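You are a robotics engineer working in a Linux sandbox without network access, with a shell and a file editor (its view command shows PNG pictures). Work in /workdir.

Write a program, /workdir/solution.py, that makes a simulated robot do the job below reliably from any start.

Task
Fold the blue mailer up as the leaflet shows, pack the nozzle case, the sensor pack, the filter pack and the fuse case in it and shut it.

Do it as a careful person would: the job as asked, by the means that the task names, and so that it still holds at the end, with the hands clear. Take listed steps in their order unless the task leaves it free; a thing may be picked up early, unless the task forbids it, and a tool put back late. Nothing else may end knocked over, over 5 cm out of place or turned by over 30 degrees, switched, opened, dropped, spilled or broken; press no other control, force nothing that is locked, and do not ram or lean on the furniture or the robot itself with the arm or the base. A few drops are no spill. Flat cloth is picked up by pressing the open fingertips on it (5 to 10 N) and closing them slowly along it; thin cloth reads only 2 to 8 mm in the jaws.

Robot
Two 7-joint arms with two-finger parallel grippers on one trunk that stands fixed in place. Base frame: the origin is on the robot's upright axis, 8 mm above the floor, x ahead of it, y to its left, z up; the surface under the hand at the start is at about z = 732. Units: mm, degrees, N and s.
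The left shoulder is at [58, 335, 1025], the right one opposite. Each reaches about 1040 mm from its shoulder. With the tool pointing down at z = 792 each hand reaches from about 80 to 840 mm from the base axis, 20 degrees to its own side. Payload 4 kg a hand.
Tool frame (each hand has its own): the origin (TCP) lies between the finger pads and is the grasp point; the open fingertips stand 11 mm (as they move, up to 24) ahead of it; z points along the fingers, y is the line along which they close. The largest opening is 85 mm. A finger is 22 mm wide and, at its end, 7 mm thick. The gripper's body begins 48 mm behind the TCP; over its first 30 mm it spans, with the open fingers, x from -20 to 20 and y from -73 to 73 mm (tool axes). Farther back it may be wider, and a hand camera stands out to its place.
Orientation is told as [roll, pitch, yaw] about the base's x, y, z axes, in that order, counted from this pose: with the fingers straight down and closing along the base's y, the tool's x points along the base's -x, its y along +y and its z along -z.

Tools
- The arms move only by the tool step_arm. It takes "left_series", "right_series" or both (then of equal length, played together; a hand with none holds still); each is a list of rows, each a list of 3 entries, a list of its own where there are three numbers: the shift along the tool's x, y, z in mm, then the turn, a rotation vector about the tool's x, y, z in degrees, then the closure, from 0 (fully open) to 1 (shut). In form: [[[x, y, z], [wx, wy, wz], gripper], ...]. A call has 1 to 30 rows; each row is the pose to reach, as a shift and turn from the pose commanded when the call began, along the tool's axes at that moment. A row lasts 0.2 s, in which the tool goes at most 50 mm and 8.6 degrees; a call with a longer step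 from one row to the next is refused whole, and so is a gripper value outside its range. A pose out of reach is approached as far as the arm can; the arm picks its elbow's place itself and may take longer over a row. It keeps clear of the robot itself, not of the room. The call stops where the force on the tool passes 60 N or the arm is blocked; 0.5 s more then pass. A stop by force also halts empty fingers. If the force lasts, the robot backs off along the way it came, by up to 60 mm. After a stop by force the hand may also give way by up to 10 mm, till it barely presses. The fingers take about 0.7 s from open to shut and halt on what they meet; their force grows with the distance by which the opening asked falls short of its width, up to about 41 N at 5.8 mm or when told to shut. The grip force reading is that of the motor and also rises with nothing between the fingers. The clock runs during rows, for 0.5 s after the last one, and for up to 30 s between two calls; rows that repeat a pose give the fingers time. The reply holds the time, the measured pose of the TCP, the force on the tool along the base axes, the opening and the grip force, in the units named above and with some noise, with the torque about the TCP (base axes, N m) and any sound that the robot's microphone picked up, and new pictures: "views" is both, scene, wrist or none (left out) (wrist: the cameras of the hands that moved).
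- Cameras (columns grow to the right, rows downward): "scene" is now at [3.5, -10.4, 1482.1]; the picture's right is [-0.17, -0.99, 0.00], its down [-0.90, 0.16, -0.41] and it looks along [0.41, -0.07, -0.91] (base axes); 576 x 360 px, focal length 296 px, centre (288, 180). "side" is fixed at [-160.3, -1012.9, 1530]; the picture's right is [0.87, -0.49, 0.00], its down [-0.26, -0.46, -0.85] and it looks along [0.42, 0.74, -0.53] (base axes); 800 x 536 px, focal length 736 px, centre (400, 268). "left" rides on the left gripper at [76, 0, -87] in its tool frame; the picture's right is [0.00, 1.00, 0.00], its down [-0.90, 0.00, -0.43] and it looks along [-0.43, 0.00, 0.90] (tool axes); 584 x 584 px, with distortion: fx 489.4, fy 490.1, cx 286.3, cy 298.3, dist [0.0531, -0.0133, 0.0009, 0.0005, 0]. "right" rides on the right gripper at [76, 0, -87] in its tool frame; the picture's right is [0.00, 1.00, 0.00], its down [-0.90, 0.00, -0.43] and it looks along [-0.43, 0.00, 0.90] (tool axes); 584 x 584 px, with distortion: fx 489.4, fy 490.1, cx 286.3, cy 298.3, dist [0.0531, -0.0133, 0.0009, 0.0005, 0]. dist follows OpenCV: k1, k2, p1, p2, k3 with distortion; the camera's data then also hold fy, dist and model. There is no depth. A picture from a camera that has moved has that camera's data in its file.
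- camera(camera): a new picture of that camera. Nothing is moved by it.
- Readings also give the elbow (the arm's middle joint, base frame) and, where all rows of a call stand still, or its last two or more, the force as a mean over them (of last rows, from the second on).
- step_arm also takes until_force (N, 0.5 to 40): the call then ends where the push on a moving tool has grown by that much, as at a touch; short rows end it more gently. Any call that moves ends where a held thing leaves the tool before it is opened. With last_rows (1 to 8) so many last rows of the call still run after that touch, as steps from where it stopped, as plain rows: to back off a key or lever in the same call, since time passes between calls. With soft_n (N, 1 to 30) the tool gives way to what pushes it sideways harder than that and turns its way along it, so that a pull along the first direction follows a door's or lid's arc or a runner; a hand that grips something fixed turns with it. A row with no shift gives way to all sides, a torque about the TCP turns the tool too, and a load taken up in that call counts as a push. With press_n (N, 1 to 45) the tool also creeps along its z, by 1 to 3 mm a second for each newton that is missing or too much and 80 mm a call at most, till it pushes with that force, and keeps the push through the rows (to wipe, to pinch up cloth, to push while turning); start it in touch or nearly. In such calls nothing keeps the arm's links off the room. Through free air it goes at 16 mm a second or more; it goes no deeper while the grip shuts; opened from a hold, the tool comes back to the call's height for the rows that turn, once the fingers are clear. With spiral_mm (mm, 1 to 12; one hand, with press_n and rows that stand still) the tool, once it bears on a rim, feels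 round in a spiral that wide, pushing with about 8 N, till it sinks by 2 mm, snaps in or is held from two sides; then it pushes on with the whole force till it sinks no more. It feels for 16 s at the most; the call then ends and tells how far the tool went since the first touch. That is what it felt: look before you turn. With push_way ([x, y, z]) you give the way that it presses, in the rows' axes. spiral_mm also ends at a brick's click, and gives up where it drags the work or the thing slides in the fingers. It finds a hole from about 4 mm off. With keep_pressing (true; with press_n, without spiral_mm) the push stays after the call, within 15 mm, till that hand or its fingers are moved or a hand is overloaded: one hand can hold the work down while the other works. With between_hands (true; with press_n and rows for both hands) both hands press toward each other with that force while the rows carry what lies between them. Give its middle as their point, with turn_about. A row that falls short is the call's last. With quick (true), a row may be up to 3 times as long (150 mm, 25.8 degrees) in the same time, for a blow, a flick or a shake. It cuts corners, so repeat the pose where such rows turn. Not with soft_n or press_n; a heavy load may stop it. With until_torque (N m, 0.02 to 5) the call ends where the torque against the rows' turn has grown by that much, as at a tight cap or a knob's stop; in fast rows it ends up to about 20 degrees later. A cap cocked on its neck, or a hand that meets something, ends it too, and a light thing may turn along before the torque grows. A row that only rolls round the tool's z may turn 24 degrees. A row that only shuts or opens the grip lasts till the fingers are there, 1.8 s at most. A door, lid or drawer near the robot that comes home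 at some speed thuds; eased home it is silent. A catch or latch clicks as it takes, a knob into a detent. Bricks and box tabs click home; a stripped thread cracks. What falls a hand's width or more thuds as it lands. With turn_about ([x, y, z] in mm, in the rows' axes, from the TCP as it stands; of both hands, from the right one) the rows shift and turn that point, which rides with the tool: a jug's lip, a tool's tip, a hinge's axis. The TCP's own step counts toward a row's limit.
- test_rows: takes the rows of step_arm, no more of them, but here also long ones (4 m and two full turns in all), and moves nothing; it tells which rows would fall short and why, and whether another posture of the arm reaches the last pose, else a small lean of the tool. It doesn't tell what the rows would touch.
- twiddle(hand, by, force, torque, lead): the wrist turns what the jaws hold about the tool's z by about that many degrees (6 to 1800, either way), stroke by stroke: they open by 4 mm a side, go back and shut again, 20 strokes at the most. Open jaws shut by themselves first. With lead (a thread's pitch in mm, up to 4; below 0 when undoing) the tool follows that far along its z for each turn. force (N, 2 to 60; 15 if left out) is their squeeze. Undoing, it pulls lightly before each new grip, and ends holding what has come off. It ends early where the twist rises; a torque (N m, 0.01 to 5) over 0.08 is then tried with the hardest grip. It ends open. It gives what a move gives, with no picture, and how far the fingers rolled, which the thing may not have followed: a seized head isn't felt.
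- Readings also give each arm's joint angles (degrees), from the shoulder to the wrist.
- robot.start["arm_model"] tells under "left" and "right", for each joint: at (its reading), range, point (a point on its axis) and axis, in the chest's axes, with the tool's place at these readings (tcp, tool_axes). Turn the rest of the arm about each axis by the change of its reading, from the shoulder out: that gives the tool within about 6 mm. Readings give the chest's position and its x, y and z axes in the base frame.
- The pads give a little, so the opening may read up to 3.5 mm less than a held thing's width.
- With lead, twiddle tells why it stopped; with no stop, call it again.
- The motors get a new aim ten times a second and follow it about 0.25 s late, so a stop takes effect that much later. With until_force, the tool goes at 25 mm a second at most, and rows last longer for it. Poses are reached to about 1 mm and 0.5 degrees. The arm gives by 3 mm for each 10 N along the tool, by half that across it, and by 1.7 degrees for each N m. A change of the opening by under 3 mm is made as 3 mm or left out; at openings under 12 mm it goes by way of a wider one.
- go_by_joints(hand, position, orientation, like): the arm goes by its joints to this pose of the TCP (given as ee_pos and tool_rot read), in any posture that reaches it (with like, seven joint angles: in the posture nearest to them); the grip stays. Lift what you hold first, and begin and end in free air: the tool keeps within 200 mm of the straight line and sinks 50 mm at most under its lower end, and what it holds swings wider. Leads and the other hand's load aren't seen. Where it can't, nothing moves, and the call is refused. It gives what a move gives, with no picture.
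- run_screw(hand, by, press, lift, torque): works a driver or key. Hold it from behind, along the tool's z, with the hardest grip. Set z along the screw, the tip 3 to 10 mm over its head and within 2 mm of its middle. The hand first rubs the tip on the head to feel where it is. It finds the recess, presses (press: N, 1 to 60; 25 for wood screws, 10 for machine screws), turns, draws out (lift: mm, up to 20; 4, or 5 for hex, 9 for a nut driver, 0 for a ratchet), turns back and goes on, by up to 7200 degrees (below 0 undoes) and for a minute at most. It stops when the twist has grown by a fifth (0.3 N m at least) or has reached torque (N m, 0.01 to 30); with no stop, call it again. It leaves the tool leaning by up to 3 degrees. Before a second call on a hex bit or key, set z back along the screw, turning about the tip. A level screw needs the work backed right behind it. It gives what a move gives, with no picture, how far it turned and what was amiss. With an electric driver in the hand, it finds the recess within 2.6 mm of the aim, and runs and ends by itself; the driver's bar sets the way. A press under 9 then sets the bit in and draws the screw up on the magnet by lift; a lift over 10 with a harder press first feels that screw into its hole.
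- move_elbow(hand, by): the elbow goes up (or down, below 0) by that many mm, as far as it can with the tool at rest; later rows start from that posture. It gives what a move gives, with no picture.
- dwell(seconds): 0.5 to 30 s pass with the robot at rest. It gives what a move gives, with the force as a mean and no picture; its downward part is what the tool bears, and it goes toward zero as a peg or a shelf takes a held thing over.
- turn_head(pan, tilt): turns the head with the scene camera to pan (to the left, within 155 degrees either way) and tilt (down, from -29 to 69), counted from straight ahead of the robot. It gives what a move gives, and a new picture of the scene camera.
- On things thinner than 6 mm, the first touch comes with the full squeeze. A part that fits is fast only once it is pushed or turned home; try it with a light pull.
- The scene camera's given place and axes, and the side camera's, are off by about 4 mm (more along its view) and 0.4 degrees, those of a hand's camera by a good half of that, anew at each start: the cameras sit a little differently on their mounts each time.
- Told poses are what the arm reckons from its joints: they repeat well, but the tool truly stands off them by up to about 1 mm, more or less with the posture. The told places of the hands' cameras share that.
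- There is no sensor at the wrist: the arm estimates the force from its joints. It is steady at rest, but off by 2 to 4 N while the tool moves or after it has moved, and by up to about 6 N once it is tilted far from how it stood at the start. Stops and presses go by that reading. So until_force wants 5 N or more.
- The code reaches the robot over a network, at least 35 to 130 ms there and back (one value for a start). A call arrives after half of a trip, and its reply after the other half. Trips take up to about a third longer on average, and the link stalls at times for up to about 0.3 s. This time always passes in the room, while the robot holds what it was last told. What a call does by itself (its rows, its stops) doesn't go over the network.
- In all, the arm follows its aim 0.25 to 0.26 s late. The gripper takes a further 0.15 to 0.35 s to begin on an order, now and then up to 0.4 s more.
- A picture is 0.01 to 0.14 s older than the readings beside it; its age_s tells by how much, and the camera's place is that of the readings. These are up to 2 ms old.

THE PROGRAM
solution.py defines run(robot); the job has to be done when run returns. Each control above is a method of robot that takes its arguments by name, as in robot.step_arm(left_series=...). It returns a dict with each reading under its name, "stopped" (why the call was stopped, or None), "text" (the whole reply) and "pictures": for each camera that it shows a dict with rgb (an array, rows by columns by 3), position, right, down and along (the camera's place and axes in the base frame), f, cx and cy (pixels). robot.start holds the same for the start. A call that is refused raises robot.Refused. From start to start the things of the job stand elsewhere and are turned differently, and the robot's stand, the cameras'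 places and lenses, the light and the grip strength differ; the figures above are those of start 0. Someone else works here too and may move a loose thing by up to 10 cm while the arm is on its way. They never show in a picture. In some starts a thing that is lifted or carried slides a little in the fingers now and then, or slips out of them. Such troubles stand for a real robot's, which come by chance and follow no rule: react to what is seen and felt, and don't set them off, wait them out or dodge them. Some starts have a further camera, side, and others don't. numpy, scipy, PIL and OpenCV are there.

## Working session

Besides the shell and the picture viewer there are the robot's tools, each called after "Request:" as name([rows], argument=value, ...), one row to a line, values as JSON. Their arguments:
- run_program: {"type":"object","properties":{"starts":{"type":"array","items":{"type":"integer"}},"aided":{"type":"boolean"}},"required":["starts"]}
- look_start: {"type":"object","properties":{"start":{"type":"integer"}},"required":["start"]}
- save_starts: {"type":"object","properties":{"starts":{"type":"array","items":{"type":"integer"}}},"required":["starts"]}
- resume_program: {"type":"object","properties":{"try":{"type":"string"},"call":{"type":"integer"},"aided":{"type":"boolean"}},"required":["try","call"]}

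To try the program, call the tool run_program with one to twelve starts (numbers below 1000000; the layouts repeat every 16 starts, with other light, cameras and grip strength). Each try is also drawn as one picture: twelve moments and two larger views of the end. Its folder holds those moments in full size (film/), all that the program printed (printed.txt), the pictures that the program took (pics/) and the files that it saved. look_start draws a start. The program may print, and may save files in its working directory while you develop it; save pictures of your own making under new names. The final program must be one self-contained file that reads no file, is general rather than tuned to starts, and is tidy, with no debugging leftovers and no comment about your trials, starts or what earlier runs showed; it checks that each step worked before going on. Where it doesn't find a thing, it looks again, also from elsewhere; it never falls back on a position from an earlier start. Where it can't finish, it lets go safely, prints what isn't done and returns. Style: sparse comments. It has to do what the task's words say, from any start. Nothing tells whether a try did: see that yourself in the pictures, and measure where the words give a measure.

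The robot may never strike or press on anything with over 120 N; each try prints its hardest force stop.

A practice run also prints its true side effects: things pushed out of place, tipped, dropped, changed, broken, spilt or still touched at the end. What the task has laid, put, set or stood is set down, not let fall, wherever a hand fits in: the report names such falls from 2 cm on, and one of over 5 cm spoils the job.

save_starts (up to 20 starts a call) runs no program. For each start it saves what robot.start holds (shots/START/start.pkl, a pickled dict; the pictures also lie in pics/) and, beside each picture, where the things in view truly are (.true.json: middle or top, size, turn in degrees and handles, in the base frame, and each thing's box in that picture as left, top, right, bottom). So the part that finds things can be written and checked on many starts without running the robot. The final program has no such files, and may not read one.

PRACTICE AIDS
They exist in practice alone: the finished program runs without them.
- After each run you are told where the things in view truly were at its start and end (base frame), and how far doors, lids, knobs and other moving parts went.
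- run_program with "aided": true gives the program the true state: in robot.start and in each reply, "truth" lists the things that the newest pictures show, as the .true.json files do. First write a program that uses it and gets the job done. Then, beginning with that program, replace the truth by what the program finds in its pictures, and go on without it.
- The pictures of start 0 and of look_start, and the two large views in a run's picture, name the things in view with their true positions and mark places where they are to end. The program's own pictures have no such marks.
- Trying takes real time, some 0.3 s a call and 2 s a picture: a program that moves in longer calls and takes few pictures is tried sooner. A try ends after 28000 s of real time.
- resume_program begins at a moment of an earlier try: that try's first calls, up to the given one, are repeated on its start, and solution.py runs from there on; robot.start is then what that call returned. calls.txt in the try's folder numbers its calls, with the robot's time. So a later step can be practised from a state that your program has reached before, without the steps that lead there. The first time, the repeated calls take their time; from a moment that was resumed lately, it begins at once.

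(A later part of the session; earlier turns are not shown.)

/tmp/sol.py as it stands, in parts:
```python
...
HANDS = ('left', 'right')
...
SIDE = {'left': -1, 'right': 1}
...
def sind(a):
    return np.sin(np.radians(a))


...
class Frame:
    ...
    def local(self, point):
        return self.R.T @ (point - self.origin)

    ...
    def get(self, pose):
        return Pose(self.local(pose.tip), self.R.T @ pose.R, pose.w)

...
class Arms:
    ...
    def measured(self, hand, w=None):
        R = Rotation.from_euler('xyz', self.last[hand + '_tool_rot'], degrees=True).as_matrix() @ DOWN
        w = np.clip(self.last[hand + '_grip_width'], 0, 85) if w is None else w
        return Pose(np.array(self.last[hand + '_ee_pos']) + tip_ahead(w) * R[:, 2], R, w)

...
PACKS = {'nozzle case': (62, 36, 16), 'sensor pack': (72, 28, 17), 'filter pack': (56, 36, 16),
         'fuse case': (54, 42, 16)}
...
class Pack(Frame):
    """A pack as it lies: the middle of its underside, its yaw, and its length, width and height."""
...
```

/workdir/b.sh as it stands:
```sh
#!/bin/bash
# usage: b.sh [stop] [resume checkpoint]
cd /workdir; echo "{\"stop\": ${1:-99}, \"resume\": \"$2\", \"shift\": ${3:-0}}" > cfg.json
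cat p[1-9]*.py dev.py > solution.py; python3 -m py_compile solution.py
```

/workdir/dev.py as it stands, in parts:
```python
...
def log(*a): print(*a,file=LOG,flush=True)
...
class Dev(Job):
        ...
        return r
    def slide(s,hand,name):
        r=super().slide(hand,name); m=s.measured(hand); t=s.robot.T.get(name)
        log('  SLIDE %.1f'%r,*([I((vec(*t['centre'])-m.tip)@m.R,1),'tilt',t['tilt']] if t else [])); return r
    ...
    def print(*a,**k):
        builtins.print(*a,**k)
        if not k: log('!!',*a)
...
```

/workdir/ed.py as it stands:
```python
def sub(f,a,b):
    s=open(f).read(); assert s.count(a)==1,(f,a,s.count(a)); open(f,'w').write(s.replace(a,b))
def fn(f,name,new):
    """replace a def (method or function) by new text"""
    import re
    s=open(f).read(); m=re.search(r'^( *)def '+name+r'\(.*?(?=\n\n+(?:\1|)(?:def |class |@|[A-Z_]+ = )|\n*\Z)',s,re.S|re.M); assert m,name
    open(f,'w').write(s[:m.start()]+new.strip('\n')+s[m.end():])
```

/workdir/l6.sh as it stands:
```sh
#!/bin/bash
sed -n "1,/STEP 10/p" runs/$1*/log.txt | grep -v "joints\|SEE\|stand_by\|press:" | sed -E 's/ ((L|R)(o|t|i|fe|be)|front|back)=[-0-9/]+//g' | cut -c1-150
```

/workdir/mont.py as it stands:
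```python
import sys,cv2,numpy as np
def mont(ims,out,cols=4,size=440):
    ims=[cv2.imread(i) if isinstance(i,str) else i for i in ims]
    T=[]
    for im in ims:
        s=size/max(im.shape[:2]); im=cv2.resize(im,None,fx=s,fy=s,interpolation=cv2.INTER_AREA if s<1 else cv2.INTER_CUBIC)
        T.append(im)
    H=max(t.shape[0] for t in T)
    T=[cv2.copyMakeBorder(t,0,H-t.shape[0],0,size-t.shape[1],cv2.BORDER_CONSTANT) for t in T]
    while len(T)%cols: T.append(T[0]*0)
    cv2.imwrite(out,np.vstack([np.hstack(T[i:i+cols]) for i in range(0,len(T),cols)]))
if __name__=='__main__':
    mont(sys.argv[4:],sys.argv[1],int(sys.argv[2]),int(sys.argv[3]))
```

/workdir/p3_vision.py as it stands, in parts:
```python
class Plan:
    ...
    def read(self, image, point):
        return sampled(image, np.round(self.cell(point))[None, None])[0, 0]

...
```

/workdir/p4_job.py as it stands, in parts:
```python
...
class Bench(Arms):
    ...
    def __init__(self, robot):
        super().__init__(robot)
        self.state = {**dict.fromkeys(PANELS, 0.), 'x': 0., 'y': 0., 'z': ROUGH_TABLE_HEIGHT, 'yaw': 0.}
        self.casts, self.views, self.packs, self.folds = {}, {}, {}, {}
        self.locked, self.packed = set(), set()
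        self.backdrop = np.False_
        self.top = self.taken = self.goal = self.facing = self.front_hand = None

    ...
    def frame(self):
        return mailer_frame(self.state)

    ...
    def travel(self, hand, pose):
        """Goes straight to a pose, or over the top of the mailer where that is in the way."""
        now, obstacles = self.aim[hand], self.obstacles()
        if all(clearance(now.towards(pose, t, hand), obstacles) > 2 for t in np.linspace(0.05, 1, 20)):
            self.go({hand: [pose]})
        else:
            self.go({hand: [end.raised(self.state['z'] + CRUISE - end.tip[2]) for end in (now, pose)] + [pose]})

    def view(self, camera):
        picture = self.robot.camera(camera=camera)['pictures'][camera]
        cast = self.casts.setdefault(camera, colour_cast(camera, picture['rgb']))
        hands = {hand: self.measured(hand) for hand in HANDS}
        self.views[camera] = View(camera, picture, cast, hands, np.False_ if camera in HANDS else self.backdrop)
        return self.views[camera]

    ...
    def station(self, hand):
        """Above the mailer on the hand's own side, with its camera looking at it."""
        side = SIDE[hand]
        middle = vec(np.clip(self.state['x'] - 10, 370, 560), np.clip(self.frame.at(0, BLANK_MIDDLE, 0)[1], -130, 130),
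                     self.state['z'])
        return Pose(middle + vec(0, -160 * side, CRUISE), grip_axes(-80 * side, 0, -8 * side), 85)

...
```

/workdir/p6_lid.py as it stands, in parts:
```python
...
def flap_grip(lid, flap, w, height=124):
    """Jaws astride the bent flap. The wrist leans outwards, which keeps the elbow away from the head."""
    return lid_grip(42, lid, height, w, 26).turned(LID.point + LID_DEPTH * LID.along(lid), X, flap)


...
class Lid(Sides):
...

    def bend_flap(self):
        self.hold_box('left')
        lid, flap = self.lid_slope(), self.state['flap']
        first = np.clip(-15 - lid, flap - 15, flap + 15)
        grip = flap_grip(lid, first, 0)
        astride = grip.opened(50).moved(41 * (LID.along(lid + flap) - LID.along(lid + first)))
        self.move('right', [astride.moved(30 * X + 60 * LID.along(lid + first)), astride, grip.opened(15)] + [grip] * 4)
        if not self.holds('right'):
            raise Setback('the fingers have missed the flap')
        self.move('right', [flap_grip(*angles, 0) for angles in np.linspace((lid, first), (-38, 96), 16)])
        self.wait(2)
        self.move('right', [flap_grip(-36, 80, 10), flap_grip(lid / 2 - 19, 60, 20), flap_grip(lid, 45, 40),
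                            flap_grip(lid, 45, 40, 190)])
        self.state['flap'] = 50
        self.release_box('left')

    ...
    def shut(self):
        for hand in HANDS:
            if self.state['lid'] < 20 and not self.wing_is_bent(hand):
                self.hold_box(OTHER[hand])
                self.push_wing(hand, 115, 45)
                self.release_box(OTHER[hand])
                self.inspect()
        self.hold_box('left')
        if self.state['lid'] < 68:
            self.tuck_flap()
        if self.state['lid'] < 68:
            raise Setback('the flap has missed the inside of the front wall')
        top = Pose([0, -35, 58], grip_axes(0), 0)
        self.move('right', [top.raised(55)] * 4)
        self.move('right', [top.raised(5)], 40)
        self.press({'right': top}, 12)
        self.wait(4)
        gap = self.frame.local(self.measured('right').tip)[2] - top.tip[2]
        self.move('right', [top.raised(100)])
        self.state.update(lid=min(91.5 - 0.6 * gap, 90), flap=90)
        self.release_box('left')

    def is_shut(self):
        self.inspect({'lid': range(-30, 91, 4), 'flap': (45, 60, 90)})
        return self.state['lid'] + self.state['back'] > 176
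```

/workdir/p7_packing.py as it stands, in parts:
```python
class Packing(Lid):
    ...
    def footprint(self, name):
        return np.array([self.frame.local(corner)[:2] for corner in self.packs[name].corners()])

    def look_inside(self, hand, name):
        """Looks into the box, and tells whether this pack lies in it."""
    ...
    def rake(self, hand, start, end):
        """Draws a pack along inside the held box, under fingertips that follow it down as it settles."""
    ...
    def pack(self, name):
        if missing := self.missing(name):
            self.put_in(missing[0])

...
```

```bash
cd /workdir && cp exp.py keep/exp_from.py && cat > exp.py <<'E'
for h in HANDS: s.aim[h]=s.measured(h)
for c in ('scene','left','right'): s.view(c)
T=s.robot.T
print({n:T[n].get('now') for n in ('lid','tuck flap','left lid wing','back wall')}, T['blue mailer'],T['tuck flap']['centre'])
print(s.measured('right').tip,s.last['right_grip_width'])
E
./b.sh 99 runs/115_start167/cp7.pkl; cd runs/114_start167/pics; python3 - <<'E'
import cv2,sys
sys.path.insert(0,'/workdir')
from mont import mont
import glob
A=[f for f in sorted(glob.glob('*_scene.png')) if 175<int(f[:3])<340]
ims=[]
for f in A[-10:]:
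    im=cv2.resize(cv2.imread(f)[70:230,200:380],None,fx=2,fy=2,interpolation=cv2.INTER_CUBIC); cv2.putText(im,f[:3],(5,20),0,0.7,(0,0,255),2); ims.append(im)
mont(ims,'/workdir/v/a1.png',5,330)
E
```

```text
(no output)
```

Request:
resume_program(try="114_start167", call=293, aided=true)

```text
start 167: the program ran to its end; ended at 471 s after 3 calls; force stops 0; side effects: none; picture: runs/120_start167/film.png
truly, at the start (base frame, mm): blue mailer middle [430.0, -36.0, 740.0], turned -120.0 degrees; nozzle case middle [390.0, 212.0, 746.0], turned 78.0 degrees; blue mailer inside top [434.0, -38.0, 741.0], turned -120.0 degrees; sensor pack middle [555.0, 188.0, 747.0], turned -166.0 degrees; filter pack middle [361.0, -426.0, 746.0], turned 179.0 degrees; fuse case middle [363.0, -313.0, 746.0], turned -44.0 degrees; blue mailer right lid wing middle [523.0, -214.0, 740.0], turned to 0.0 degrees (shut 90.0, open 0.0); blue mailer left inner wall middle [526.0, 128.0, 740.0], turned to 0.0 degrees (shut 90.0, open 0.0); blue mailer right back ear middle [443.0, -182.0, 740.0], turned to 0.0 degrees (shut 90.0, open 0.0); blue mailer left wall top middle [510.0, 101.0, 740.0], turned to 0.0 degrees (shut 90.0, open 0.0); blue mailer left outer wall middle [494.0, 74.0, 740.0], turned to -0.0 degrees (shut 90.0, open 0.0); blue mailer left front ear middle [418.0, 110.0, 740.0], turned to -0.0 degrees (shut 90.0, open 0.0); blue mailer lid middle [576.0, -121.0, 740.0], turned to -0.0 degrees (shut 90.0, open 0.0); blue mailer right wall top middle [351.0, -173.0, 740.0], turned to 0.0 degrees (shut 90.0, open 0.0); blue mailer right outer wall middle [367.0, -146.0, 740.0], turned to -0.0 degrees (shut 90.0, open 0.0); blue mailer right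 inner wall middle [335.0, -200.0, 740.0], turned to 0.0 degrees (shut 90.0, open 0.0)
truly, at the end (base frame, mm): blue mailer middle [447.0, -4.0, 740.0], turned -90.0 degrees; nozzle case middle [356.0, 296.0, 746.0], turned 77.0 degrees; blue mailer inside top [451.0, -4.0, 741.0], turned -90.0 degrees; sensor pack middle [621.0, 281.0, 747.0], turned -166.0 degrees; filter pack middle [361.0, -426.0, 746.0], turned 179.0 degrees; fuse case middle [395.0, -328.0, 746.0], turned -44.0 degrees; blue mailer tuck flap middle [573.0, -5.0, 913.0], turned to 1.0 degrees (shut 90.0, open 0.0); blue mailer lid middle [533.0, -4.0, 844.0], turned to -29.8 degrees (shut 90.0, open 0.0); blue mailer left lid wing middle [534.0, 103.0, 845.0], turned to 0.1 degrees (shut 90.0, open 0.0); blue mailer right lid wing middle [532.0, -112.0, 845.0], turned to 0.1 degrees (shut 90.0, open 0.0); blue mailer back wall middle [504.0, -4.0, 768.0], turned to 89.0 degrees (shut 90.0, open 0.0); blue mailer left wall top middle [448.0, 92.0, 797.0], turned to 91.0 degrees (shut 90.0, open 0.0); blue mailer right wall top middle [446.0, -99.0, 796.0], turned to 93.3 degrees (shut 90.0, open 0.0); blue mailer left back ear middle [480.0, 91.0, 767.0], turned to 89.5 degrees (shut 90.0, open 0.0); blue mailer right back ear middle [478.0, -99.0, 767.0], turned to 89.5 degrees (shut 90.0, open 0.0); blue mailer left outer wall middle [448.0, 95.0, 768.0], turned to 89.5 degrees (shut 90.0, open 0.0)
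truly, parts that move: blue mailer right lid wing turns from 90 (shut) to 0 (open) degrees: 0 at the start, 0 to 0.1 on the way, 0.1 at the end; blue mailer left inner wall turns from 90 (shut) to 0 (open) degrees: 0 at the start, 0 to 103.1 on the way, 88.3 at the end; blue mailer right back ear turns from 90 (shut) to 0 (open) degrees: 0 at the start, -41.6 to 159.8 on the way, 89.5 at the end; blue mailer left wall top turns from 90 (shut) to 0 (open) degrees: 0 at the start, 0 to 97.2 on the way, 91 at the end; blue mailer left outer wall turns from 90 (shut) to 0 (open) degrees: -0 at the start, -0 to 90.5 on the way, 89.5 at the end; blue mailer left front ear turns from 90 (shut) to 0 (open) degrees: -0 at the start, -22.2 to 160 on the way, 89.5 at the end; blue mailer lid turns from 90 (shut) to 0 (open) degrees: -0 at the start, -60.1 to 20.7 on the way, -29.8 at the end; blue mailer right wall top turns from 90 (shut) to 0 (open) degrees: 0 at the start, 0 to 98.9 on the way, 93.3 at the end
{'lid': -29.8, 'tuck flap': 1.0, 'left lid wing': 0.1, 'back wall': 89.0} {'name': 'blue mailer', 'centre': [447.0, -4.0, 740.0], 'size': [196.0, 113.0, 3.0], 'yaw': -90.0, 'tilt': 0, 'foot_top_z': [738.0, 741.0]} [573.0, -5.0, 913.0]
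[586.76406208 -27.96913882 957.8339974 ] 55.2
```

```bash
cd /workdir && grep -h -B1 " shut:18\| shut:1[0-9] |r [-0-9.]*,[-0-9.]*,15[0-9]" runs/0[7-9]*/log.txt runs/1*/log.txt | grep " wait " | sed -E 's/.*\|r [-0-9.]+,[-0-9.]+,([-0-9.]+) w[0-9.]+ F[-0-9]+,[-0-9]+,([-0-9]+).*/\1(\2)/' | tr '\n' ' '; python3 - <<'E'
from ed import *
sub('p6_lid.py','''    def bend_flap(self):
        self.hold_box''','''    def bend_flap(self):
        """Also swings the lid well back, so that it stays clear of the hands that pack."""
        self.hold_box''')
sub('p6_lid.py','(-38, 96), 16)','(-62, 96), 16)')
sub('p6_lid.py','''[flap_grip(-36, 80, 10), flap_grip(lid / 2 - 19, 60, 20), flap_grip(lid, 45, 40),
                            flap_grip(lid, 45, 40, 190)])''','''[flap_grip(*stop) for stop in np.linspace((-58, 90, 5), (-30, 50, 25), 7)]
                  + [flap_grip(-28, 47, 40), flap_grip(-28, 47, 40, 190)])''')
sub('p6_lid.py','''        gap = self.frame.local(self.measured('right').tip)[2] - top.tip[2]
''','''        self.lid_gap = self.frame.local(self.measured('right').tip)[2] - top.tip[2]
''')
sub('p6_lid.py','0.6 * gap','0.6 * self.lid_gap')
sub('p6_lid.py','''        return self.state['lid'] + self.state['back'] > 176''','''        return self.lid_gap < 3.5 and self.state['lid'] + self.state['back'] > 176''')
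sub('p4_job.py','''        self.backdrop = np.False_
        self.top =''','''        self.backdrop, self.lid_gap = np.False_, np.inf
        self.top =''')
open('p7_packing.py','a').write('''
    def clear_wing(self, hand):
        """Draws an end pack inwards if the wing would come down on it."""
        side = SIDE[hand]
        name = max(PACKS, key=lambda name: side * self.footprint(name)[:, 0].mean())
        room = 85 - 48 * sind(np.clip(self.state[hand + ' wing'] - 90, 4, 13))
        for _ in range(3):
            corners = self.footprint(name)
            if max(side * corners[:, 0]) < room:
                return
            self.rake(hand, corners.mean(0), corners.mean(0) - (9 * side, 0))
            self.look_inside(hand, name)
            self.travel(hand, self.station(hand))

    def shut(self):
        if self.state['lid'] < -15:
            for hand in HANDS:
                self.clear_wing(hand)
        super().shut()
''')
E
tail -25 p7_packing.py | head -12; sed -n '/    def pick(self, name)/,/    def lane/p' p4_job.py
```

```text
            self.put_in(missing[0])

    def is_packed(self, name):
        self.inspect()
        self.packed = set(filter(self.lies_well, self.packed))
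        return not self.missing(name)

    def clear_wing(self, hand):
        """Draws an end pack inwards if the wing would come down on it."""
        side = SIDE[hand]
        name = max(PACKS, key=lambda name: side * self.footprint(name)[:, 0].mean())
        room = 85 - 48 * sind(np.clip(self.state[hand + ' wing'] - 90, 4, 13))
    def pick(self, name):
        """Comes down on a pack in stages, looking again at each, and grips it."""
        height, hand = 100, self.hand_for(name)
        for _ in range(10):
            if hand != self.hand_for(name):
                self.travel(hand, self.station(hand))
            before, hand, grasp = self.packs[name], self.hand_for(name), self.grasp(name)
            if grasp is None:
                self.pull_clear(name)
                height = 100
                continue
            wide, width = grasp
            if not height:
                break
            self.travel(hand, wide.raised(height).opened(85) if height == 100 else wide.raised(height))
            if not self.sight(hand, name):
                self.relocate(name, hand, wide)
            moved = np.linalg.norm(self.packs[name].origin - before.origin)
            height = 100 if moved > 25 else 0 if height < 100 and moved < 6 else 35
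        else:
            raise Setback(f'the fingers cannot get at the {name}')
        self.travel(hand, wide.raised(25))
        self.go({hand: [wide.raised(25)] * 2 + [wide]}, 80)
        self.go({hand: [wide.opened(width - 3)] * 4})
        if not self.holds(hand) or abs(self.measured(hand).w - width) > 3:
            raise Setback(f'the fingers have missed the {name}')
        self.packed.discard(name)
        self.carrier = hand
        return hand, self.aim[hand]

    def carry(self, name, poses, speed=150):
        hand, pack = self.carrier, self.packs[name]
        try:
            self.go({hand: poses}, speed)
        finally:
            self.packs[name] = Pack([*self.aim[hand].tip[:2], self.state['z']], pack.yaw, pack.size)
            if not self.holds(hand):
                self.carrier = None
        if not self.carrier:
            raise Setback(f'the {name} has slipped out of the fingers')

    def lane(self, hand, x):
```

```bash
cd /workdir && for f in runs/0[7-9]*/log.txt runs/1*/log.txt; do sed -n '/ shut:/,$p' $f | grep " wait " | tail -1 | sed -E 's/.*\|r [-0-9.]+,[-0-9.]+,([-0-9.]+) w[-0-9.]+ F[-0-9]+,[-0-9]+,([-0-9]+).*/\1(\2)/' | tr '\n' ' '; done; python3 - <<'E'
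s=open('p7_packing.py').read()
s=s[:s.index('    def clear_wing')]+'''    def under_wing(self, hand, name):
        """Whether this side's wing would come down on a pack."""
        room = 85 - 48 * sind(np.clip(self.state[hand + ' wing'] - 90, 4, 12))
        return max(SIDE[hand] * self.footprint(name)[:, 0]) > room

    def draw_inwards(self, hand, name):
        for _ in range(3):
            if not (self.look_inside(hand, name) and self.under_wing(hand, name)):
                break
            middle = self.footprint(name).mean(0)
            self.rake(hand, middle, middle - (9 * SIDE[hand], 0))
        self.travel(hand, self.station(hand))

    def shut(self):
        for hand, name in itertools.product(HANDS, PACKS):
            if self.state['lid'] < -15 and self.under_wing(hand, name):
                self.draw_inwards(hand, name)
        super().shut()
'''
open('p7_packing.py','w').write(s)
s=open('dev.py').read()
s=s.replace("    def slide(s,hand,name):","""    def under_wing(s,hand,name):
        r=super().under_wing(hand,name); e=max(SIDE[hand]*s.footprint(name)[:,0]); T=s.robot.T; m=T['blue mailer']; F=Frame(m['centre'],m['yaw'])
        if e>55: log('  WING',hand,name,'%.1f true %.1f wing %.0f'%(e,max(SIDE[hand]*F.local(p)[0] for p in Pack(T[name]['centre'],T[name]['yaw'],T[name]['size']).corners()),s.state[hand+' wing']),r)
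        return r
    def slide(s,hand,name):""")
open('dev.py','w').write(s)
E
cp keep/exp_from.py exp.py; ./b.sh 99 runs/115_start167/cp9.pkl 9
```

```text
55.9(12) 55.8(12) 56.2(11) 56.0(14) 55.9(13) 55.0(11) 56.0(12) 55.4(11) 55.8(11) 55.9(12) 55.9(10) 55.3(11) 56.0(14) 55.7(13) 55.4(12) 56.3(10) 56.1(15) 56.0(11) 56.2(11) 68.9(32) 56.2(15) 56.0(14) 55.8(12) 55.8(10) 55.6(11) 55.9(13) 72.4(35) 
```

Request:
resume_program(try="114_start167", call=376, aided=true)

```text
start 167: the program ran to its end; ended at 837 s after 205 calls; force stops 0; side effects: none; picture: runs/121_start167/film.png
truly, at the start (base frame, mm): blue mailer middle [430.0, -36.0, 740.0], turned -120.0 degrees; nozzle case middle [390.0, 212.0, 746.0], turned 78.0 degrees; blue mailer inside top [434.0, -38.0, 741.0], turned -120.0 degrees; sensor pack middle [555.0, 188.0, 747.0], turned -166.0 degrees; filter pack middle [361.0, -426.0, 746.0], turned 179.0 degrees; fuse case middle [363.0, -313.0, 746.0], turned -44.0 degrees; blue mailer right lid wing middle [523.0, -214.0, 740.0], turned to 0.0 degrees (shut 90.0, open 0.0); blue mailer left inner wall middle [526.0, 128.0, 740.0], turned to 0.0 degrees (shut 90.0, open 0.0); blue mailer right back ear middle [443.0, -182.0, 740.0], turned to 0.0 degrees (shut 90.0, open 0.0); blue mailer left wall top middle [510.0, 101.0, 740.0], turned to 0.0 degrees (shut 90.0, open 0.0); blue mailer left outer wall middle [494.0, 74.0, 740.0], turned to -0.0 degrees (shut 90.0, open 0.0); blue mailer left front ear middle [418.0, 110.0, 740.0], turned to -0.0 degrees (shut 90.0, open 0.0); blue mailer lid middle [576.0, -121.0, 740.0], turned to -0.0 degrees (shut 90.0, open 0.0); blue mailer right wall top middle [351.0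, -173.0, 740.0], turned to 0.0 degrees (shut 90.0, open 0.0); blue mailer right outer wall middle [367.0, -146.0, 740.0], turned to -0.0 degrees (shut 90.0, open 0.0); blue mailer right inner wall middle [335.0, -200.0, 740.0], turned to 0.0 degrees (shut 90.0, open 0.0)
truly, at the end (base frame, mm): blue mailer middle [443.0, -14.0, 740.0], turned -93.0 degrees; nozzle case middle [441.0, -73.0, 749.0], turned -6.0 degrees; sensor pack middle [447.0, 47.0, 750.0], turned -2.0 degrees; filter pack middle [469.0, -13.0, 749.0], turned -94.0 degrees; fuse case middle [426.0, -9.0, 749.0], turned 87.0 degrees; blue mailer left wall top middle [448.0, 81.0, 796.0], turned to 92.7 degrees (shut 90.0, open 0.0); blue mailer right wall top middle [437.0, -109.0, 796.0], turned to 93.2 degrees (shut 90.0, open 0.0); blue mailer left lid wing middle [448.0, 74.0, 773.0], turned to 88.9 degrees (shut 90.0, open 0.0); blue mailer left outer wall middle [448.0, 85.0, 768.0], turned to 89.5 degrees (shut 90.0, open 0.0); blue mailer right lid wing middle [438.0, -99.0, 773.0], turned to 93.7 degrees (shut 90.0, open 0.0); blue mailer right outer wall middle [437.0, -112.0, 768.0], turned to 89.5 degrees (shut 90.0, open 0.0); blue mailer left inner wall middle [448.0, 78.0, 768.0], turned to 86.6 degrees (shut 90.0, open 0.0); blue mailer right inner wall middle [437.0, -105.0, 768.0], turned to 86.1 degrees (shut 90.0, open 0.0); blue mailer right front ear middle [405.0, -107.0, 767.0], turned to 89.5 degrees (shut 90.0, open 0.0); blue mailer lid middle [443.0, -14.0, 794.0], turned to 91.3 degrees (shut 90.0, open 0.0); blue mailer front wall middle [386.0, -10.0, 768.0], turned to 89.3 degrees (shut 90.0, open 0.0)
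truly, parts that move: blue mailer right lid wing turns from 90 (shut) to 0 (open) degrees: 0 at the start, 0 to 93.8 on the way, 93.7 at the end; blue mailer left inner wall turns from 90 (shut) to 0 (open) degrees: 0 at the start, 0 to 86.6 on the way, 86.6 at the end; blue mailer right back ear turns from 90 (shut) to 0 (open) degrees: 0 at the start, 0 to 90 on the way, 89.5 at the end; blue mailer left wall top turns from 90 (shut) to 0 (open) degrees: 0 at the start, 0 to 92.7 on the way, 92.7 at the end; blue mailer left outer wall turns from 90 (shut) to 0 (open) degrees: -0 at the start, -0 to 90.4 on the way, 89.5 at the end; blue mailer left front ear turns from 90 (shut) to 0 (open) degrees: -0 at the start, -0 to 90 on the way, 90 at the end; blue mailer lid turns from 90 (shut) to 0 (open) degrees: -0 at the start, -61 to 91.4 on the way, 91.3 at the end; blue mailer right wall top turns from 90 (shut) to 0 (open) degrees: 0 at the start, 0 to 93.2 on the way, 93.2 at the end
check False
```

```bash
cd /workdir && ./l6.sh 121 | head -22 | tail -10; grep "!!\|>>\|HOME\|WING" runs/121*/log.txt | cut -c1-200;  sed -n '/STEP 14/,$p' runs/121*/log.txt | grep "rake\|wait" | cut -c1-110
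```

```text
  LOOK 341 443.1,-12.6,737.6 -93.4 err -0.5,-0.1,1.0 0.4 mis 0.004,0.003,0.003 lid=-5/-4 flap=-52/-59 Lw=92/82 Rw=97/94 0.2s
342 t602 bend_flap:7 |r 41.9,72.4,183.2 w2.8 F1,1,6 M-1,-0 y0 Lw=82 lid=-3 Rw=94 flap=-39
343 t606 bend_flap:10 |r 42.3,145.1,125.3 w2.8 F1,1,5 M-1,-0 y0 Lw=82 lid=-60 Rw=94 flap=97
344 t609 wait |l -102.1,-4.2,56.7 w63.2 F-4,-6,35 |r 42.5,144.8,124.9 w2.8 F1,1,4 M-1,-0 y0 Lw=82 lid=-61 Rw=94 flap=97
345 t612 bend_flap:12 |r 42.6,81.3,230.8 w39.6 F1,0,1 M-1,-0 y0 Lw=82 Rw=94 flap=44
346 t614 release_box:2 |l -136.8,-4.6,126.7 w63.2 F-2,-1,-1 M-1,-0 y0 Lw=82 lid=-32 Rw=94 flap=44
348 t617 flap_is_bent:2 |r 109.9,69.3,299.9 w85.0 F1,0,0 M-1,-0 y0 Lw=82 lid=-32 Rw=94 flap=44
  LOOK 351 443.3,-12.3,737.6 -93.3 err -0.3,-0.3,1.0 0.3 mis 0.004,0.007,0.016 lid=-31/-32 flap=48/44 Lw=92/82 Rw=97/94 0.5s
  LOOK 355 443.2,-12.6,737.6 -93.4 err -0.6,-0.2,1.0 0.4 mis 0.005,0.007,0.004 lid=-32/-32 flap=49/44 Lw=92/82 Rw=97/94 0.2s
== STEP 10
!! check False
  WING left sensor pack 76.2 true 75.8 wing 92 False
  WING right nozzle case 78.8 true 78.6 wing 97 False
488 t790 wait |l -77.8,58.3,133.3 w0.0 F-2,-1,-0 |r 102.0,-4.6,56.3 w62.8 F2,-3,34 M-1,-1 y1 Lw=116 Lt=93 lid=
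513 t819 wait |l -101.9,-4.5,56.7 w62.8 F-3,-5,35 |r 0.4,-53.0,66.6 w64.8 F1,2,3 M0,0 y0 front=90 Lbe=90 Lfe=9
523 t831 wait |l -101.9,-4.7,56.7 w62.8 F-3,-5,35 |r 0.4,-36.2,55.9 w0.0 F3,-0,13 M0,-0 y0 back=91 front=89 Li
```

```bash
cd /workdir && sed -i 's/self.lid_gap < 3.5/self.lid_gap < 2/' p6_lid.py && rm exp.py && ./b.sh && sed -i 's/room = 85 - 48/room = 77 - 48/' solution.py
```

```text
(no output)
```

Request:
run_program(starts=[107,4,205,230], aided=true)

```text
start 107: the program ran to its end; ended at 924 s after 628 calls; force stops 0; side effects: none; picture: runs/122_start107/film.png
truly, at the start (base frame, mm): blue mailer middle [450.0, -12.0, 733.0], turned -85.0 degrees; nozzle case middle [554.0, 310.0, 740.0], turned 117.0 degrees; blue mailer inside top [454.0, -12.0, 735.0], turned -85.0 degrees; sensor pack middle [669.0, 152.0, 740.0], turned 82.0 degrees; filter pack middle [373.0, -278.0, 740.0], turned 125.0 degrees; fuse case middle [466.0, -384.0, 740.0], turned 49.0 degrees; blue mailer right inner wall middle [466.0, -202.0, 733.0], turned to 0.0 degrees (shut 90.0, open 0.0); blue mailer right wall top middle [464.0, -171.0, 733.0], turned to 0.0 degrees (shut 90.0, open 0.0); blue mailer right outer wall middle [461.0, -139.0, 733.0], turned to -0.0 degrees (shut 90.0, open 0.0); blue mailer right back ear middle [544.0, -124.0, 733.0], turned to 0.0 degrees (shut 90.0, open 0.0); blue mailer right front ear middle [377.0, -139.0, 733.0], turned to -0.0 degrees (shut 90.0, open 0.0); blue mailer left inner wall middle [433.0, 177.0, 733.0], turned to 0.0 degrees (shut 90.0, open 0.0); blue mailer left wall top middle [436.0, 146.0, 733.0], turned to 0.0 degrees (shut 90.0, open 0.0); blue mailer left back ear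 middle [522.0, 114.0, 733.0], turned to 0.0 degrees (shut 90.0, open 0.0); blue mailer right lid wing middle [628.0, -105.0, 733.0], turned to 0.0 degrees (shut 90.0, open 0.0); blue mailer left outer wall middle [438.0, 114.0, 733.0], turned to -0.0 degrees (shut 90.0, open 0.0)
truly, at the end (base frame, mm): blue mailer middle [460.0, -6.0, 733.0], turned -90.0 degrees; nozzle case middle [462.0, -61.0, 743.0], turned 179.0 degrees; blue mailer inside top [464.0, -6.0, 735.0], turned -90.0 degrees; sensor pack middle [463.0, 49.0, 743.0], turned -2.0 degrees; filter pack middle [485.0, -3.0, 743.0], turned -90.0 degrees; fuse case middle [442.0, -1.0, 743.0], turned -90.0 degrees; blue mailer left wall top middle [460.0, 89.0, 790.0], turned to 90.6 degrees (shut 90.0, open 0.0); blue mailer right wall top middle [460.0, -102.0, 790.0], turned to 93.1 degrees (shut 90.0, open 0.0); blue mailer left lid wing middle [461.0, 81.0, 767.0], turned to 89.3 degrees (shut 90.0, open 0.0); blue mailer right lid wing middle [460.0, -94.0, 767.0], turned to 88.9 degrees (shut 90.0, open 0.0); blue mailer right outer wall middle [460.0, -105.0, 762.0], turned to 89.5 degrees (shut 90.0, open 0.0); blue mailer left outer wall middle [460.0, 92.0, 762.0], turned to 89.5 degrees (shut 90.0, open 0.0); blue mailer left inner wall middle [460.0, 85.0, 762.0], turned to 88.7 degrees (shut 90.0, open 0.0); blue mailer right inner wall middle [460.0, -98.0, 762.0], turned to 86.1 degrees (shut 90.0, open 0.0); blue mailer left front ear middle [428.0, 89.0, 761.0], turned to 89.5 degrees (shut 90.0, open 0.0); blue mailer right front ear middle [428.0, -101.0, 761.0], turned to 89.5 degrees (shut 90.0, open 0.0)
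truly, parts that move: blue mailer right inner wall turns from 90 (shut) to 0 (open) degrees: 0 at the start, 0 to 100.8 on the way, 86.1 at the end; blue mailer right wall top turns from 90 (shut) to 0 (open) degrees: 0 at the start, 0 to 99.1 on the way, 93.1 at the end; blue mailer right outer wall turns from 90 (shut) to 0 (open) degrees: -0 at the start, -0 to 90.5 on the way, 89.5 at the end; blue mailer right back ear turns from 90 (shut) to 0 (open) degrees: 0 at the start, -36.6 to 159.2 on the way, 89.5 at the end; blue mailer right front ear turns from 90 (shut) to 0 (open) degrees: -0 at the start, -20.7 to 163 on the way, 89.5 at the end; blue mailer left inner wall turns from 90 (shut) to 0 (open) degrees: 0 at the start, 0 to 105.5 on the way, 88.7 at the end; blue mailer left wall top turns from 90 (shut) to 0 (open) degrees: 0 at the start, 0 to 94.4 on the way, 90.6 at the end; blue mailer left back ear turns from 90 (shut) to 0 (open) degrees: 0 at the start, -36.6 to 159.4 on the way, 89.5 at the end
Setback: stopped in row 15 (left hand): the held thing left the tool; the commanded pose is now the measured one
Setback: stopped in row 12 (right hand): the held thing left the tool; the commanded pose is now the measured one
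tries 0:1@33 1:1@138 2:1@162 3:1@193 4:1@215 5:1@252 6:1@288 7:1@305 8:1@322 9:1@345 10:2@393 11:1@427 12:2@473 13:1@503 14:1@628

start 4: the program ran to its end; ended at 849 s after 569 calls; force stops 0; side effects: none; picture: runs/122_start4/film.png
truly, at the start (base frame, mm): blue mailer middle [511.0, 222.0, 735.0], turned -174.0 degrees; nozzle case middle [335.0, 392.0, 742.0], turned 86.0 degrees; blue mailer inside top [512.0, 218.0, 737.0], turned -174.0 degrees; sensor pack middle [400.0, 384.0, 742.0], turned -79.0 degrees; filter pack middle [336.0, 89.0, 742.0], turned -86.0 degrees; fuse case middle [372.0, -98.0, 742.0], turned 74.0 degrees; blue mailer right lid wing middle [423.0, 41.0, 735.0], turned to 0.0 degrees (shut 90.0, open 0.0); blue mailer right back ear middle [402.0, 125.0, 735.0], turned to 0.0 degrees (shut 90.0, open 0.0); blue mailer lid middle [530.0, 54.0, 735.0], turned to -0.0 degrees (shut 90.0, open 0.0); blue mailer tuck flap middle [539.0, -25.0, 735.0], turned to -0.0 degrees (shut 90.0, open 0.0); blue mailer front wall middle [502.0, 306.0, 735.0], turned to 0.0 degrees (shut 90.0, open 0.0); blue mailer back wall middle [521.0, 137.0, 735.0], turned to -0.0 degrees (shut 90.0, open 0.0); blue mailer right wall top middle [353.0, 204.0, 735.0], turned to 0.0 degrees (shut 90.0, open 0.0); blue mailer right inner wall middle [322.0, 201.0, 735.0], turned to 0.0 degrees (shut 90.0, open 0.0); blue mailer right outer wall middle [385.0, 208.0, 735.0], turned to -0.0 degrees (shut 90.0, open 0.0); blue mailer left front ear middle [621.0, 318.0, 735.0], turned to -0.0 degrees (shut 90.0, open 0.0)
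truly, at the end (base frame, mm): blue mailer middle [434.0, -5.0, 735.0], turned -92.0 degrees; blue mailer inside top [438.0, -5.0, 737.0], turned -92.0 degrees; sensor pack middle [439.0, 48.0, 745.0], turned 178.0 degrees; filter pack middle [459.0, -4.0, 745.0], turned 87.0 degrees; fuse case middle [416.0, -1.0, 745.0], turned -93.0 degrees; blue mailer left wall top middle [438.0, 90.0, 792.0], turned to 90.5 degrees (shut 90.0, open 0.0); blue mailer right wall top middle [430.0, -100.0, 792.0], turned to 93.2 degrees (shut 90.0, open 0.0); blue mailer left lid wing middle [438.0, 80.0, 769.0], turned to 93.0 degrees (shut 90.0, open 0.0); blue mailer left outer wall middle [438.0, 93.0, 764.0], turned to 89.5 degrees (shut 90.0, open 0.0); blue mailer right lid wing middle [431.0, -91.0, 769.0], turned to 93.9 degrees (shut 90.0, open 0.0); blue mailer right outer wall middle [430.0, -104.0, 764.0], turned to 89.5 degrees (shut 90.0, open 0.0); blue mailer left inner wall middle [438.0, 86.0, 764.0], turned to 88.8 degrees (shut 90.0, open 0.0); blue mailer left front ear middle [406.0, 91.0, 763.0], turned to 89.5 degrees (shut 90.0, open 0.0); blue mailer right inner wall middle [430.0, -97.0, 764.0], turned to 86.0 degrees (shut 90.0, open 0.0); blue mailer right front ear middle [398.0, -99.0, 763.0], turned to 89.5 degrees (shut 90.0, open 0.0); blue mailer left back ear middle [469.0, 88.0, 762.0], turned to 89.5 degrees (shut 90.0, open 0.0)
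truly, parts that move: blue mailer right lid wing turns from 90 (shut) to 0 (open) degrees: 0 at the start, 0 to 165.5 on the way, 93.9 at the end; blue mailer right back ear turns from 90 (shut) to 0 (open) degrees: 0 at the start, -78.4 to 158.7 on the way, 89.5 at the end; blue mailer lid turns from 90 (shut) to 0 (open) degrees: -0 at the start, -69.5 to 91.5 on the way, 91.4 at the end; blue mailer tuck flap turns from 90 (shut) to 0 (open) degrees: -0 at the start, -0 to 95.8 on the way, 88.1 at the end; blue mailer front wall turns from 90 (shut) to 0 (open) degrees: 0 at the start, 0 to 143.9 on the way, 89.3 at the end; blue mailer back wall turns from 90 (shut) to 0 (open) degrees: -0 at the start, -0 to 158.1 on the way, 91 at the end; blue mailer right wall top turns from 90 (shut) to 0 (open) degrees: 0 at the start, 0 to 99.2 on the way, 93.2 at the end; blue mailer right inner wall turns from 90 (shut) to 0 (open) degrees: 0 at the start, 0 to 110.2 on the way, 86 at the end
Setback: stopped in row 22 (right hand): the held thing left the tool; the commanded pose is now the measured one
tries 0:1@35 1:1@130 2:1@154 3:1@185 4:1@207 5:1@244 6:1@281 7:1@298 8:1@315 9:1@338 10:1@367 11:1@401 12:1@431 13:2@477 14:1@569

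start 205: the program ran to its end; ended at 812 s after 542 calls; force stops 0; side effects: none; picture: runs/122_start205/film.png
truly, at the start (base frame, mm): blue mailer middle [507.0, 91.0, 738.0], turned -179.0 degrees; nozzle case middle [687.0, 251.0, 745.0], turned -117.0 degrees; blue mailer inside top [507.0, 87.0, 740.0], turned -179.0 degrees; sensor pack middle [491.0, 280.0, 745.0], turned -47.0 degrees; filter pack middle [645.0, -293.0, 745.0], turned -80.0 degrees; fuse case middle [362.0, -270.0, 745.0], turned 20.0 degrees; blue mailer tuck flap middle [512.0, -157.0, 738.0], turned to -0.0 degrees (shut 90.0, open 0.0); blue mailer front wall middle [505.0, 176.0, 738.0], turned to 0.0 degrees (shut 90.0, open 0.0); blue mailer lid middle [510.0, -77.0, 738.0], turned to -0.0 degrees (shut 90.0, open 0.0); blue mailer right front ear middle [385.0, 173.0, 738.0], turned to -0.0 degrees (shut 90.0, open 0.0); blue mailer right lid wing middle [402.0, -80.0, 738.0], turned to 0.0 degrees (shut 90.0, open 0.0); blue mailer left front ear middle [625.0, 178.0, 738.0], turned to -0.0 degrees (shut 90.0, open 0.0); blue mailer left lid wing middle [618.0, -76.0, 738.0], turned to 0.0 degrees (shut 90.0, open 0.0); blue mailer right outer wall middle [380.0, 89.0, 738.0], turned to -0.0 degrees (shut 90.0, open 0.0); blue mailer left outer wall middle [634.0, 94.0, 738.0], turned to -0.0 degrees (shut 90.0, open 0.0); blue mailer back wall middle [508.0, 6.0, 738.0], turned to -0.0 degrees (shut 90.0, open 0.0)
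truly, at the end (base frame, mm): blue mailer middle [440.0, -5.0, 738.0], turned -88.0 degrees; nozzle case middle [443.0, -55.0, 748.0], turned -178.0 degrees; blue mailer inside top [444.0, -5.0, 740.0], turned -88.0 degrees; sensor pack middle [441.0, 51.0, 748.0], turned -179.0 degrees; filter pack middle [465.0, 0.0, 748.0], turned 92.0 degrees; fuse case middle [422.0, -2.0, 748.0], turned 92.0 degrees; blue mailer right wall top middle [442.0, -100.0, 795.0], turned to 92.9 degrees (shut 90.0, open 0.0); blue mailer left wall top middle [437.0, 90.0, 795.0], turned to 91.5 degrees (shut 90.0, open 0.0); blue mailer right lid wing middle [442.0, -90.0, 772.0], turned to 94.2 degrees (shut 90.0, open 0.0); blue mailer right outer wall middle [442.0, -103.0, 767.0], turned to 89.5 degrees (shut 90.0, open 0.0); blue mailer left lid wing middle [438.0, 82.0, 772.0], turned to 91.5 degrees (shut 90.0, open 0.0); blue mailer right inner wall middle [442.0, -96.0, 767.0], turned to 86.4 degrees (shut 90.0, open 0.0); blue mailer right front ear middle [410.0, -101.0, 766.0], turned to 89.5 degrees (shut 90.0, open 0.0); blue mailer left outer wall middle [437.0, 94.0, 767.0], turned to 89.5 degrees (shut 90.0, open 0.0); blue mailer left inner wall middle [437.0, 87.0, 767.0], turned to 87.8 degrees (shut 90.0, open 0.0); blue mailer left front ear middle [405.0, 90.0, 766.0], turned to 89.5 degrees (shut 90.0, open 0.0)
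truly, parts that move: blue mailer tuck flap turns from 90 (shut) to 0 (open) degrees: -0 at the start, -0 to 94.6 on the way, 88 at the end; blue mailer front wall turns from 90 (shut) to 0 (open) degrees: 0 at the start, 0 to 143.9 on the way, 89.4 at the end; blue mailer lid turns from 90 (shut) to 0 (open) degrees: -0 at the start, -66.9 to 91.5 on the way, 91.5 at the end; blue mailer right front ear turns from 90 (shut) to 0 (open) degrees: -0 at the start, -21 to 161.7 on the way, 89.5 at the end; blue mailer right lid wing turns from 90 (shut) to 0 (open) degrees: 0 at the start, 0 to 164.5 on the way, 94.2 at the end; blue mailer left front ear turns from 90 (shut) to 0 (open) degrees: -0 at the start, -21 to 159.4 on the way, 89.5 at the end; blue mailer left lid wing turns from 90 (shut) to 0 (open) degrees: 0 at the start, 0 to 160.5 on the way, 91.5 at the end; blue mailer right outer wall turns from 90 (shut) to 0 (open) degrees: -0 at the start, -0 to 90.4 on the way, 89.5 at the end
tries 0:1@34 1:1@117 2:1@141 3:1@175 4:1@197 5:1@234 6:1@271 7:1@288 8:1@305 9:1@328 10:1@357 11:1@391 12:1@421 13:1@450 14:1@542

start 230: the program ran to its end; ended at 826 s after 558 calls; force stops 0; side effects: none; picture: runs/122_start230/film.png
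truly, at the start (base frame, mm): blue mailer middle [467.0, -77.0, 749.0], turned -80.0 degrees; nozzle case middle [408.0, 214.0, 755.0], turned 73.0 degrees; blue mailer inside top [471.0, -76.0, 750.0], turned -80.0 degrees; sensor pack middle [508.0, 181.0, 756.0], turned 95.0 degrees; filter pack middle [337.0, -460.0, 755.0], turned -88.0 degrees; fuse case middle [543.0, -375.0, 755.0], turned -143.0 degrees; blue mailer left front ear middle [364.0, 27.0, 749.0], turned to -0.0 degrees (shut 90.0, open 0.0); blue mailer left outer wall middle [445.0, 48.0, 749.0], turned to -0.0 degrees (shut 90.0, open 0.0); blue mailer left wall top middle [440.0, 80.0, 749.0], turned to 0.0 degrees (shut 90.0, open 0.0); blue mailer left inner wall middle [434.0, 111.0, 749.0], turned to 0.0 degrees (shut 90.0, open 0.0); blue mailer front wall middle [384.0, -91.0, 749.0], turned to 0.0 degrees (shut 90.0, open 0.0); blue mailer left back ear middle [529.0, 56.0, 749.0], turned to 0.0 degrees (shut 90.0, open 0.0); blue mailer back wall middle [551.0, -62.0, 749.0], turned to -0.0 degrees (shut 90.0, open 0.0); blue mailer right inner wall middle [501.0, -264.0, 749.0], turned to 0.0 degrees (shut 90.0, open 0.0); blue mailer right wall top middle [495.0, -233.0, 749.0], turned to 0.0 degrees (shut 90.0, open 0.0); blue mailer right front ear middle [406.0, -209.0, 749.0], turned to -0.0 degrees (shut 90.0, open 0.0)
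truly, at the end (base frame, mm): blue mailer middle [449.0, 0.0, 749.0], turned -90.0 degrees; nozzle case middle [452.0, -49.0, 758.0], turned -2.0 degrees; blue mailer inside top [453.0, 0.0, 750.0], turned -90.0 degrees; sensor pack middle [451.0, 55.0, 759.0], turned 0.0 degrees; fuse case middle [431.0, 4.0, 758.0], turned -90.0 degrees; blue mailer left wall top middle [449.0, 95.0, 806.0], turned to 91.6 degrees (shut 90.0, open 0.0); blue mailer right wall top middle [448.0, -96.0, 806.0], turned to 93.3 degrees (shut 90.0, open 0.0); blue mailer left lid wing middle [449.0, 86.0, 783.0], turned to 92.1 degrees (shut 90.0, open 0.0); blue mailer right lid wing middle [449.0, -86.0, 783.0], turned to 94.2 degrees (shut 90.0, open 0.0); blue mailer left outer wall middle [449.0, 98.0, 778.0], turned to 89.5 degrees (shut 90.0, open 0.0); blue mailer right outer wall middle [448.0, -99.0, 778.0], turned to 89.5 degrees (shut 90.0, open 0.0); blue mailer left inner wall middle [449.0, 91.0, 778.0], turned to 87.7 degrees (shut 90.0, open 0.0); blue mailer right inner wall middle [448.0, -92.0, 778.0], turned to 86.0 degrees (shut 90.0, open 0.0); blue mailer left front ear middle [417.0, 95.0, 776.0], turned to 89.5 degrees (shut 90.0, open 0.0); blue mailer right front ear middle [416.0, -95.0, 776.0], turned to 89.5 degrees (shut 90.0, open 0.0); blue mailer right back ear middle [479.0, -96.0, 776.0], turned to 89.5 degrees (shut 90.0, open 0.0)
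truly, parts that move: blue mailer left front ear turns from 90 (shut) to 0 (open) degrees: -0 at the start, -22.2 to 159.1 on the way, 89.5 at the end; blue mailer left outer wall turns from 90 (shut) to 0 (open) degrees: -0 at the start, -0 to 90.5 on the way, 89.5 at the end; blue mailer left wall top turns from 90 (shut) to 0 (open) degrees: 0 at the start, 0 to 98.4 on the way, 91.6 at the end; blue mailer left inner wall turns from 90 (shut) to 0 (open) degrees: 0 at the start, 0 to 102.3 on the way, 87.7 at the end; blue mailer front wall turns from 90 (shut) to 0 (open) degrees: 0 at the start, 0 to 144.4 on the way, 89.3 at the end; blue mailer left back ear turns from 90 (shut) to 0 (open) degrees: 0 at the start, -57.7 to 159.6 on the way, 89.5 at the end; blue mailer back wall turns from 90 (shut) to 0 (open) degrees: -0 at the start, -0 to 154.8 on the way, 91.1 at the end; blue mailer right inner wall turns from 90 (shut) to 0 (open) degrees: 0 at the start, 0 to 104.2 on the way, 86 at the end
tries 0:1@33 1:1@136 2:1@160 3:1@191 4:1@213 5:1@250 6:1@287 7:1@304 8:1@321 9:1@344 10:1@373 11:1@407 12:1@437 13:1@466 14:1@558
```

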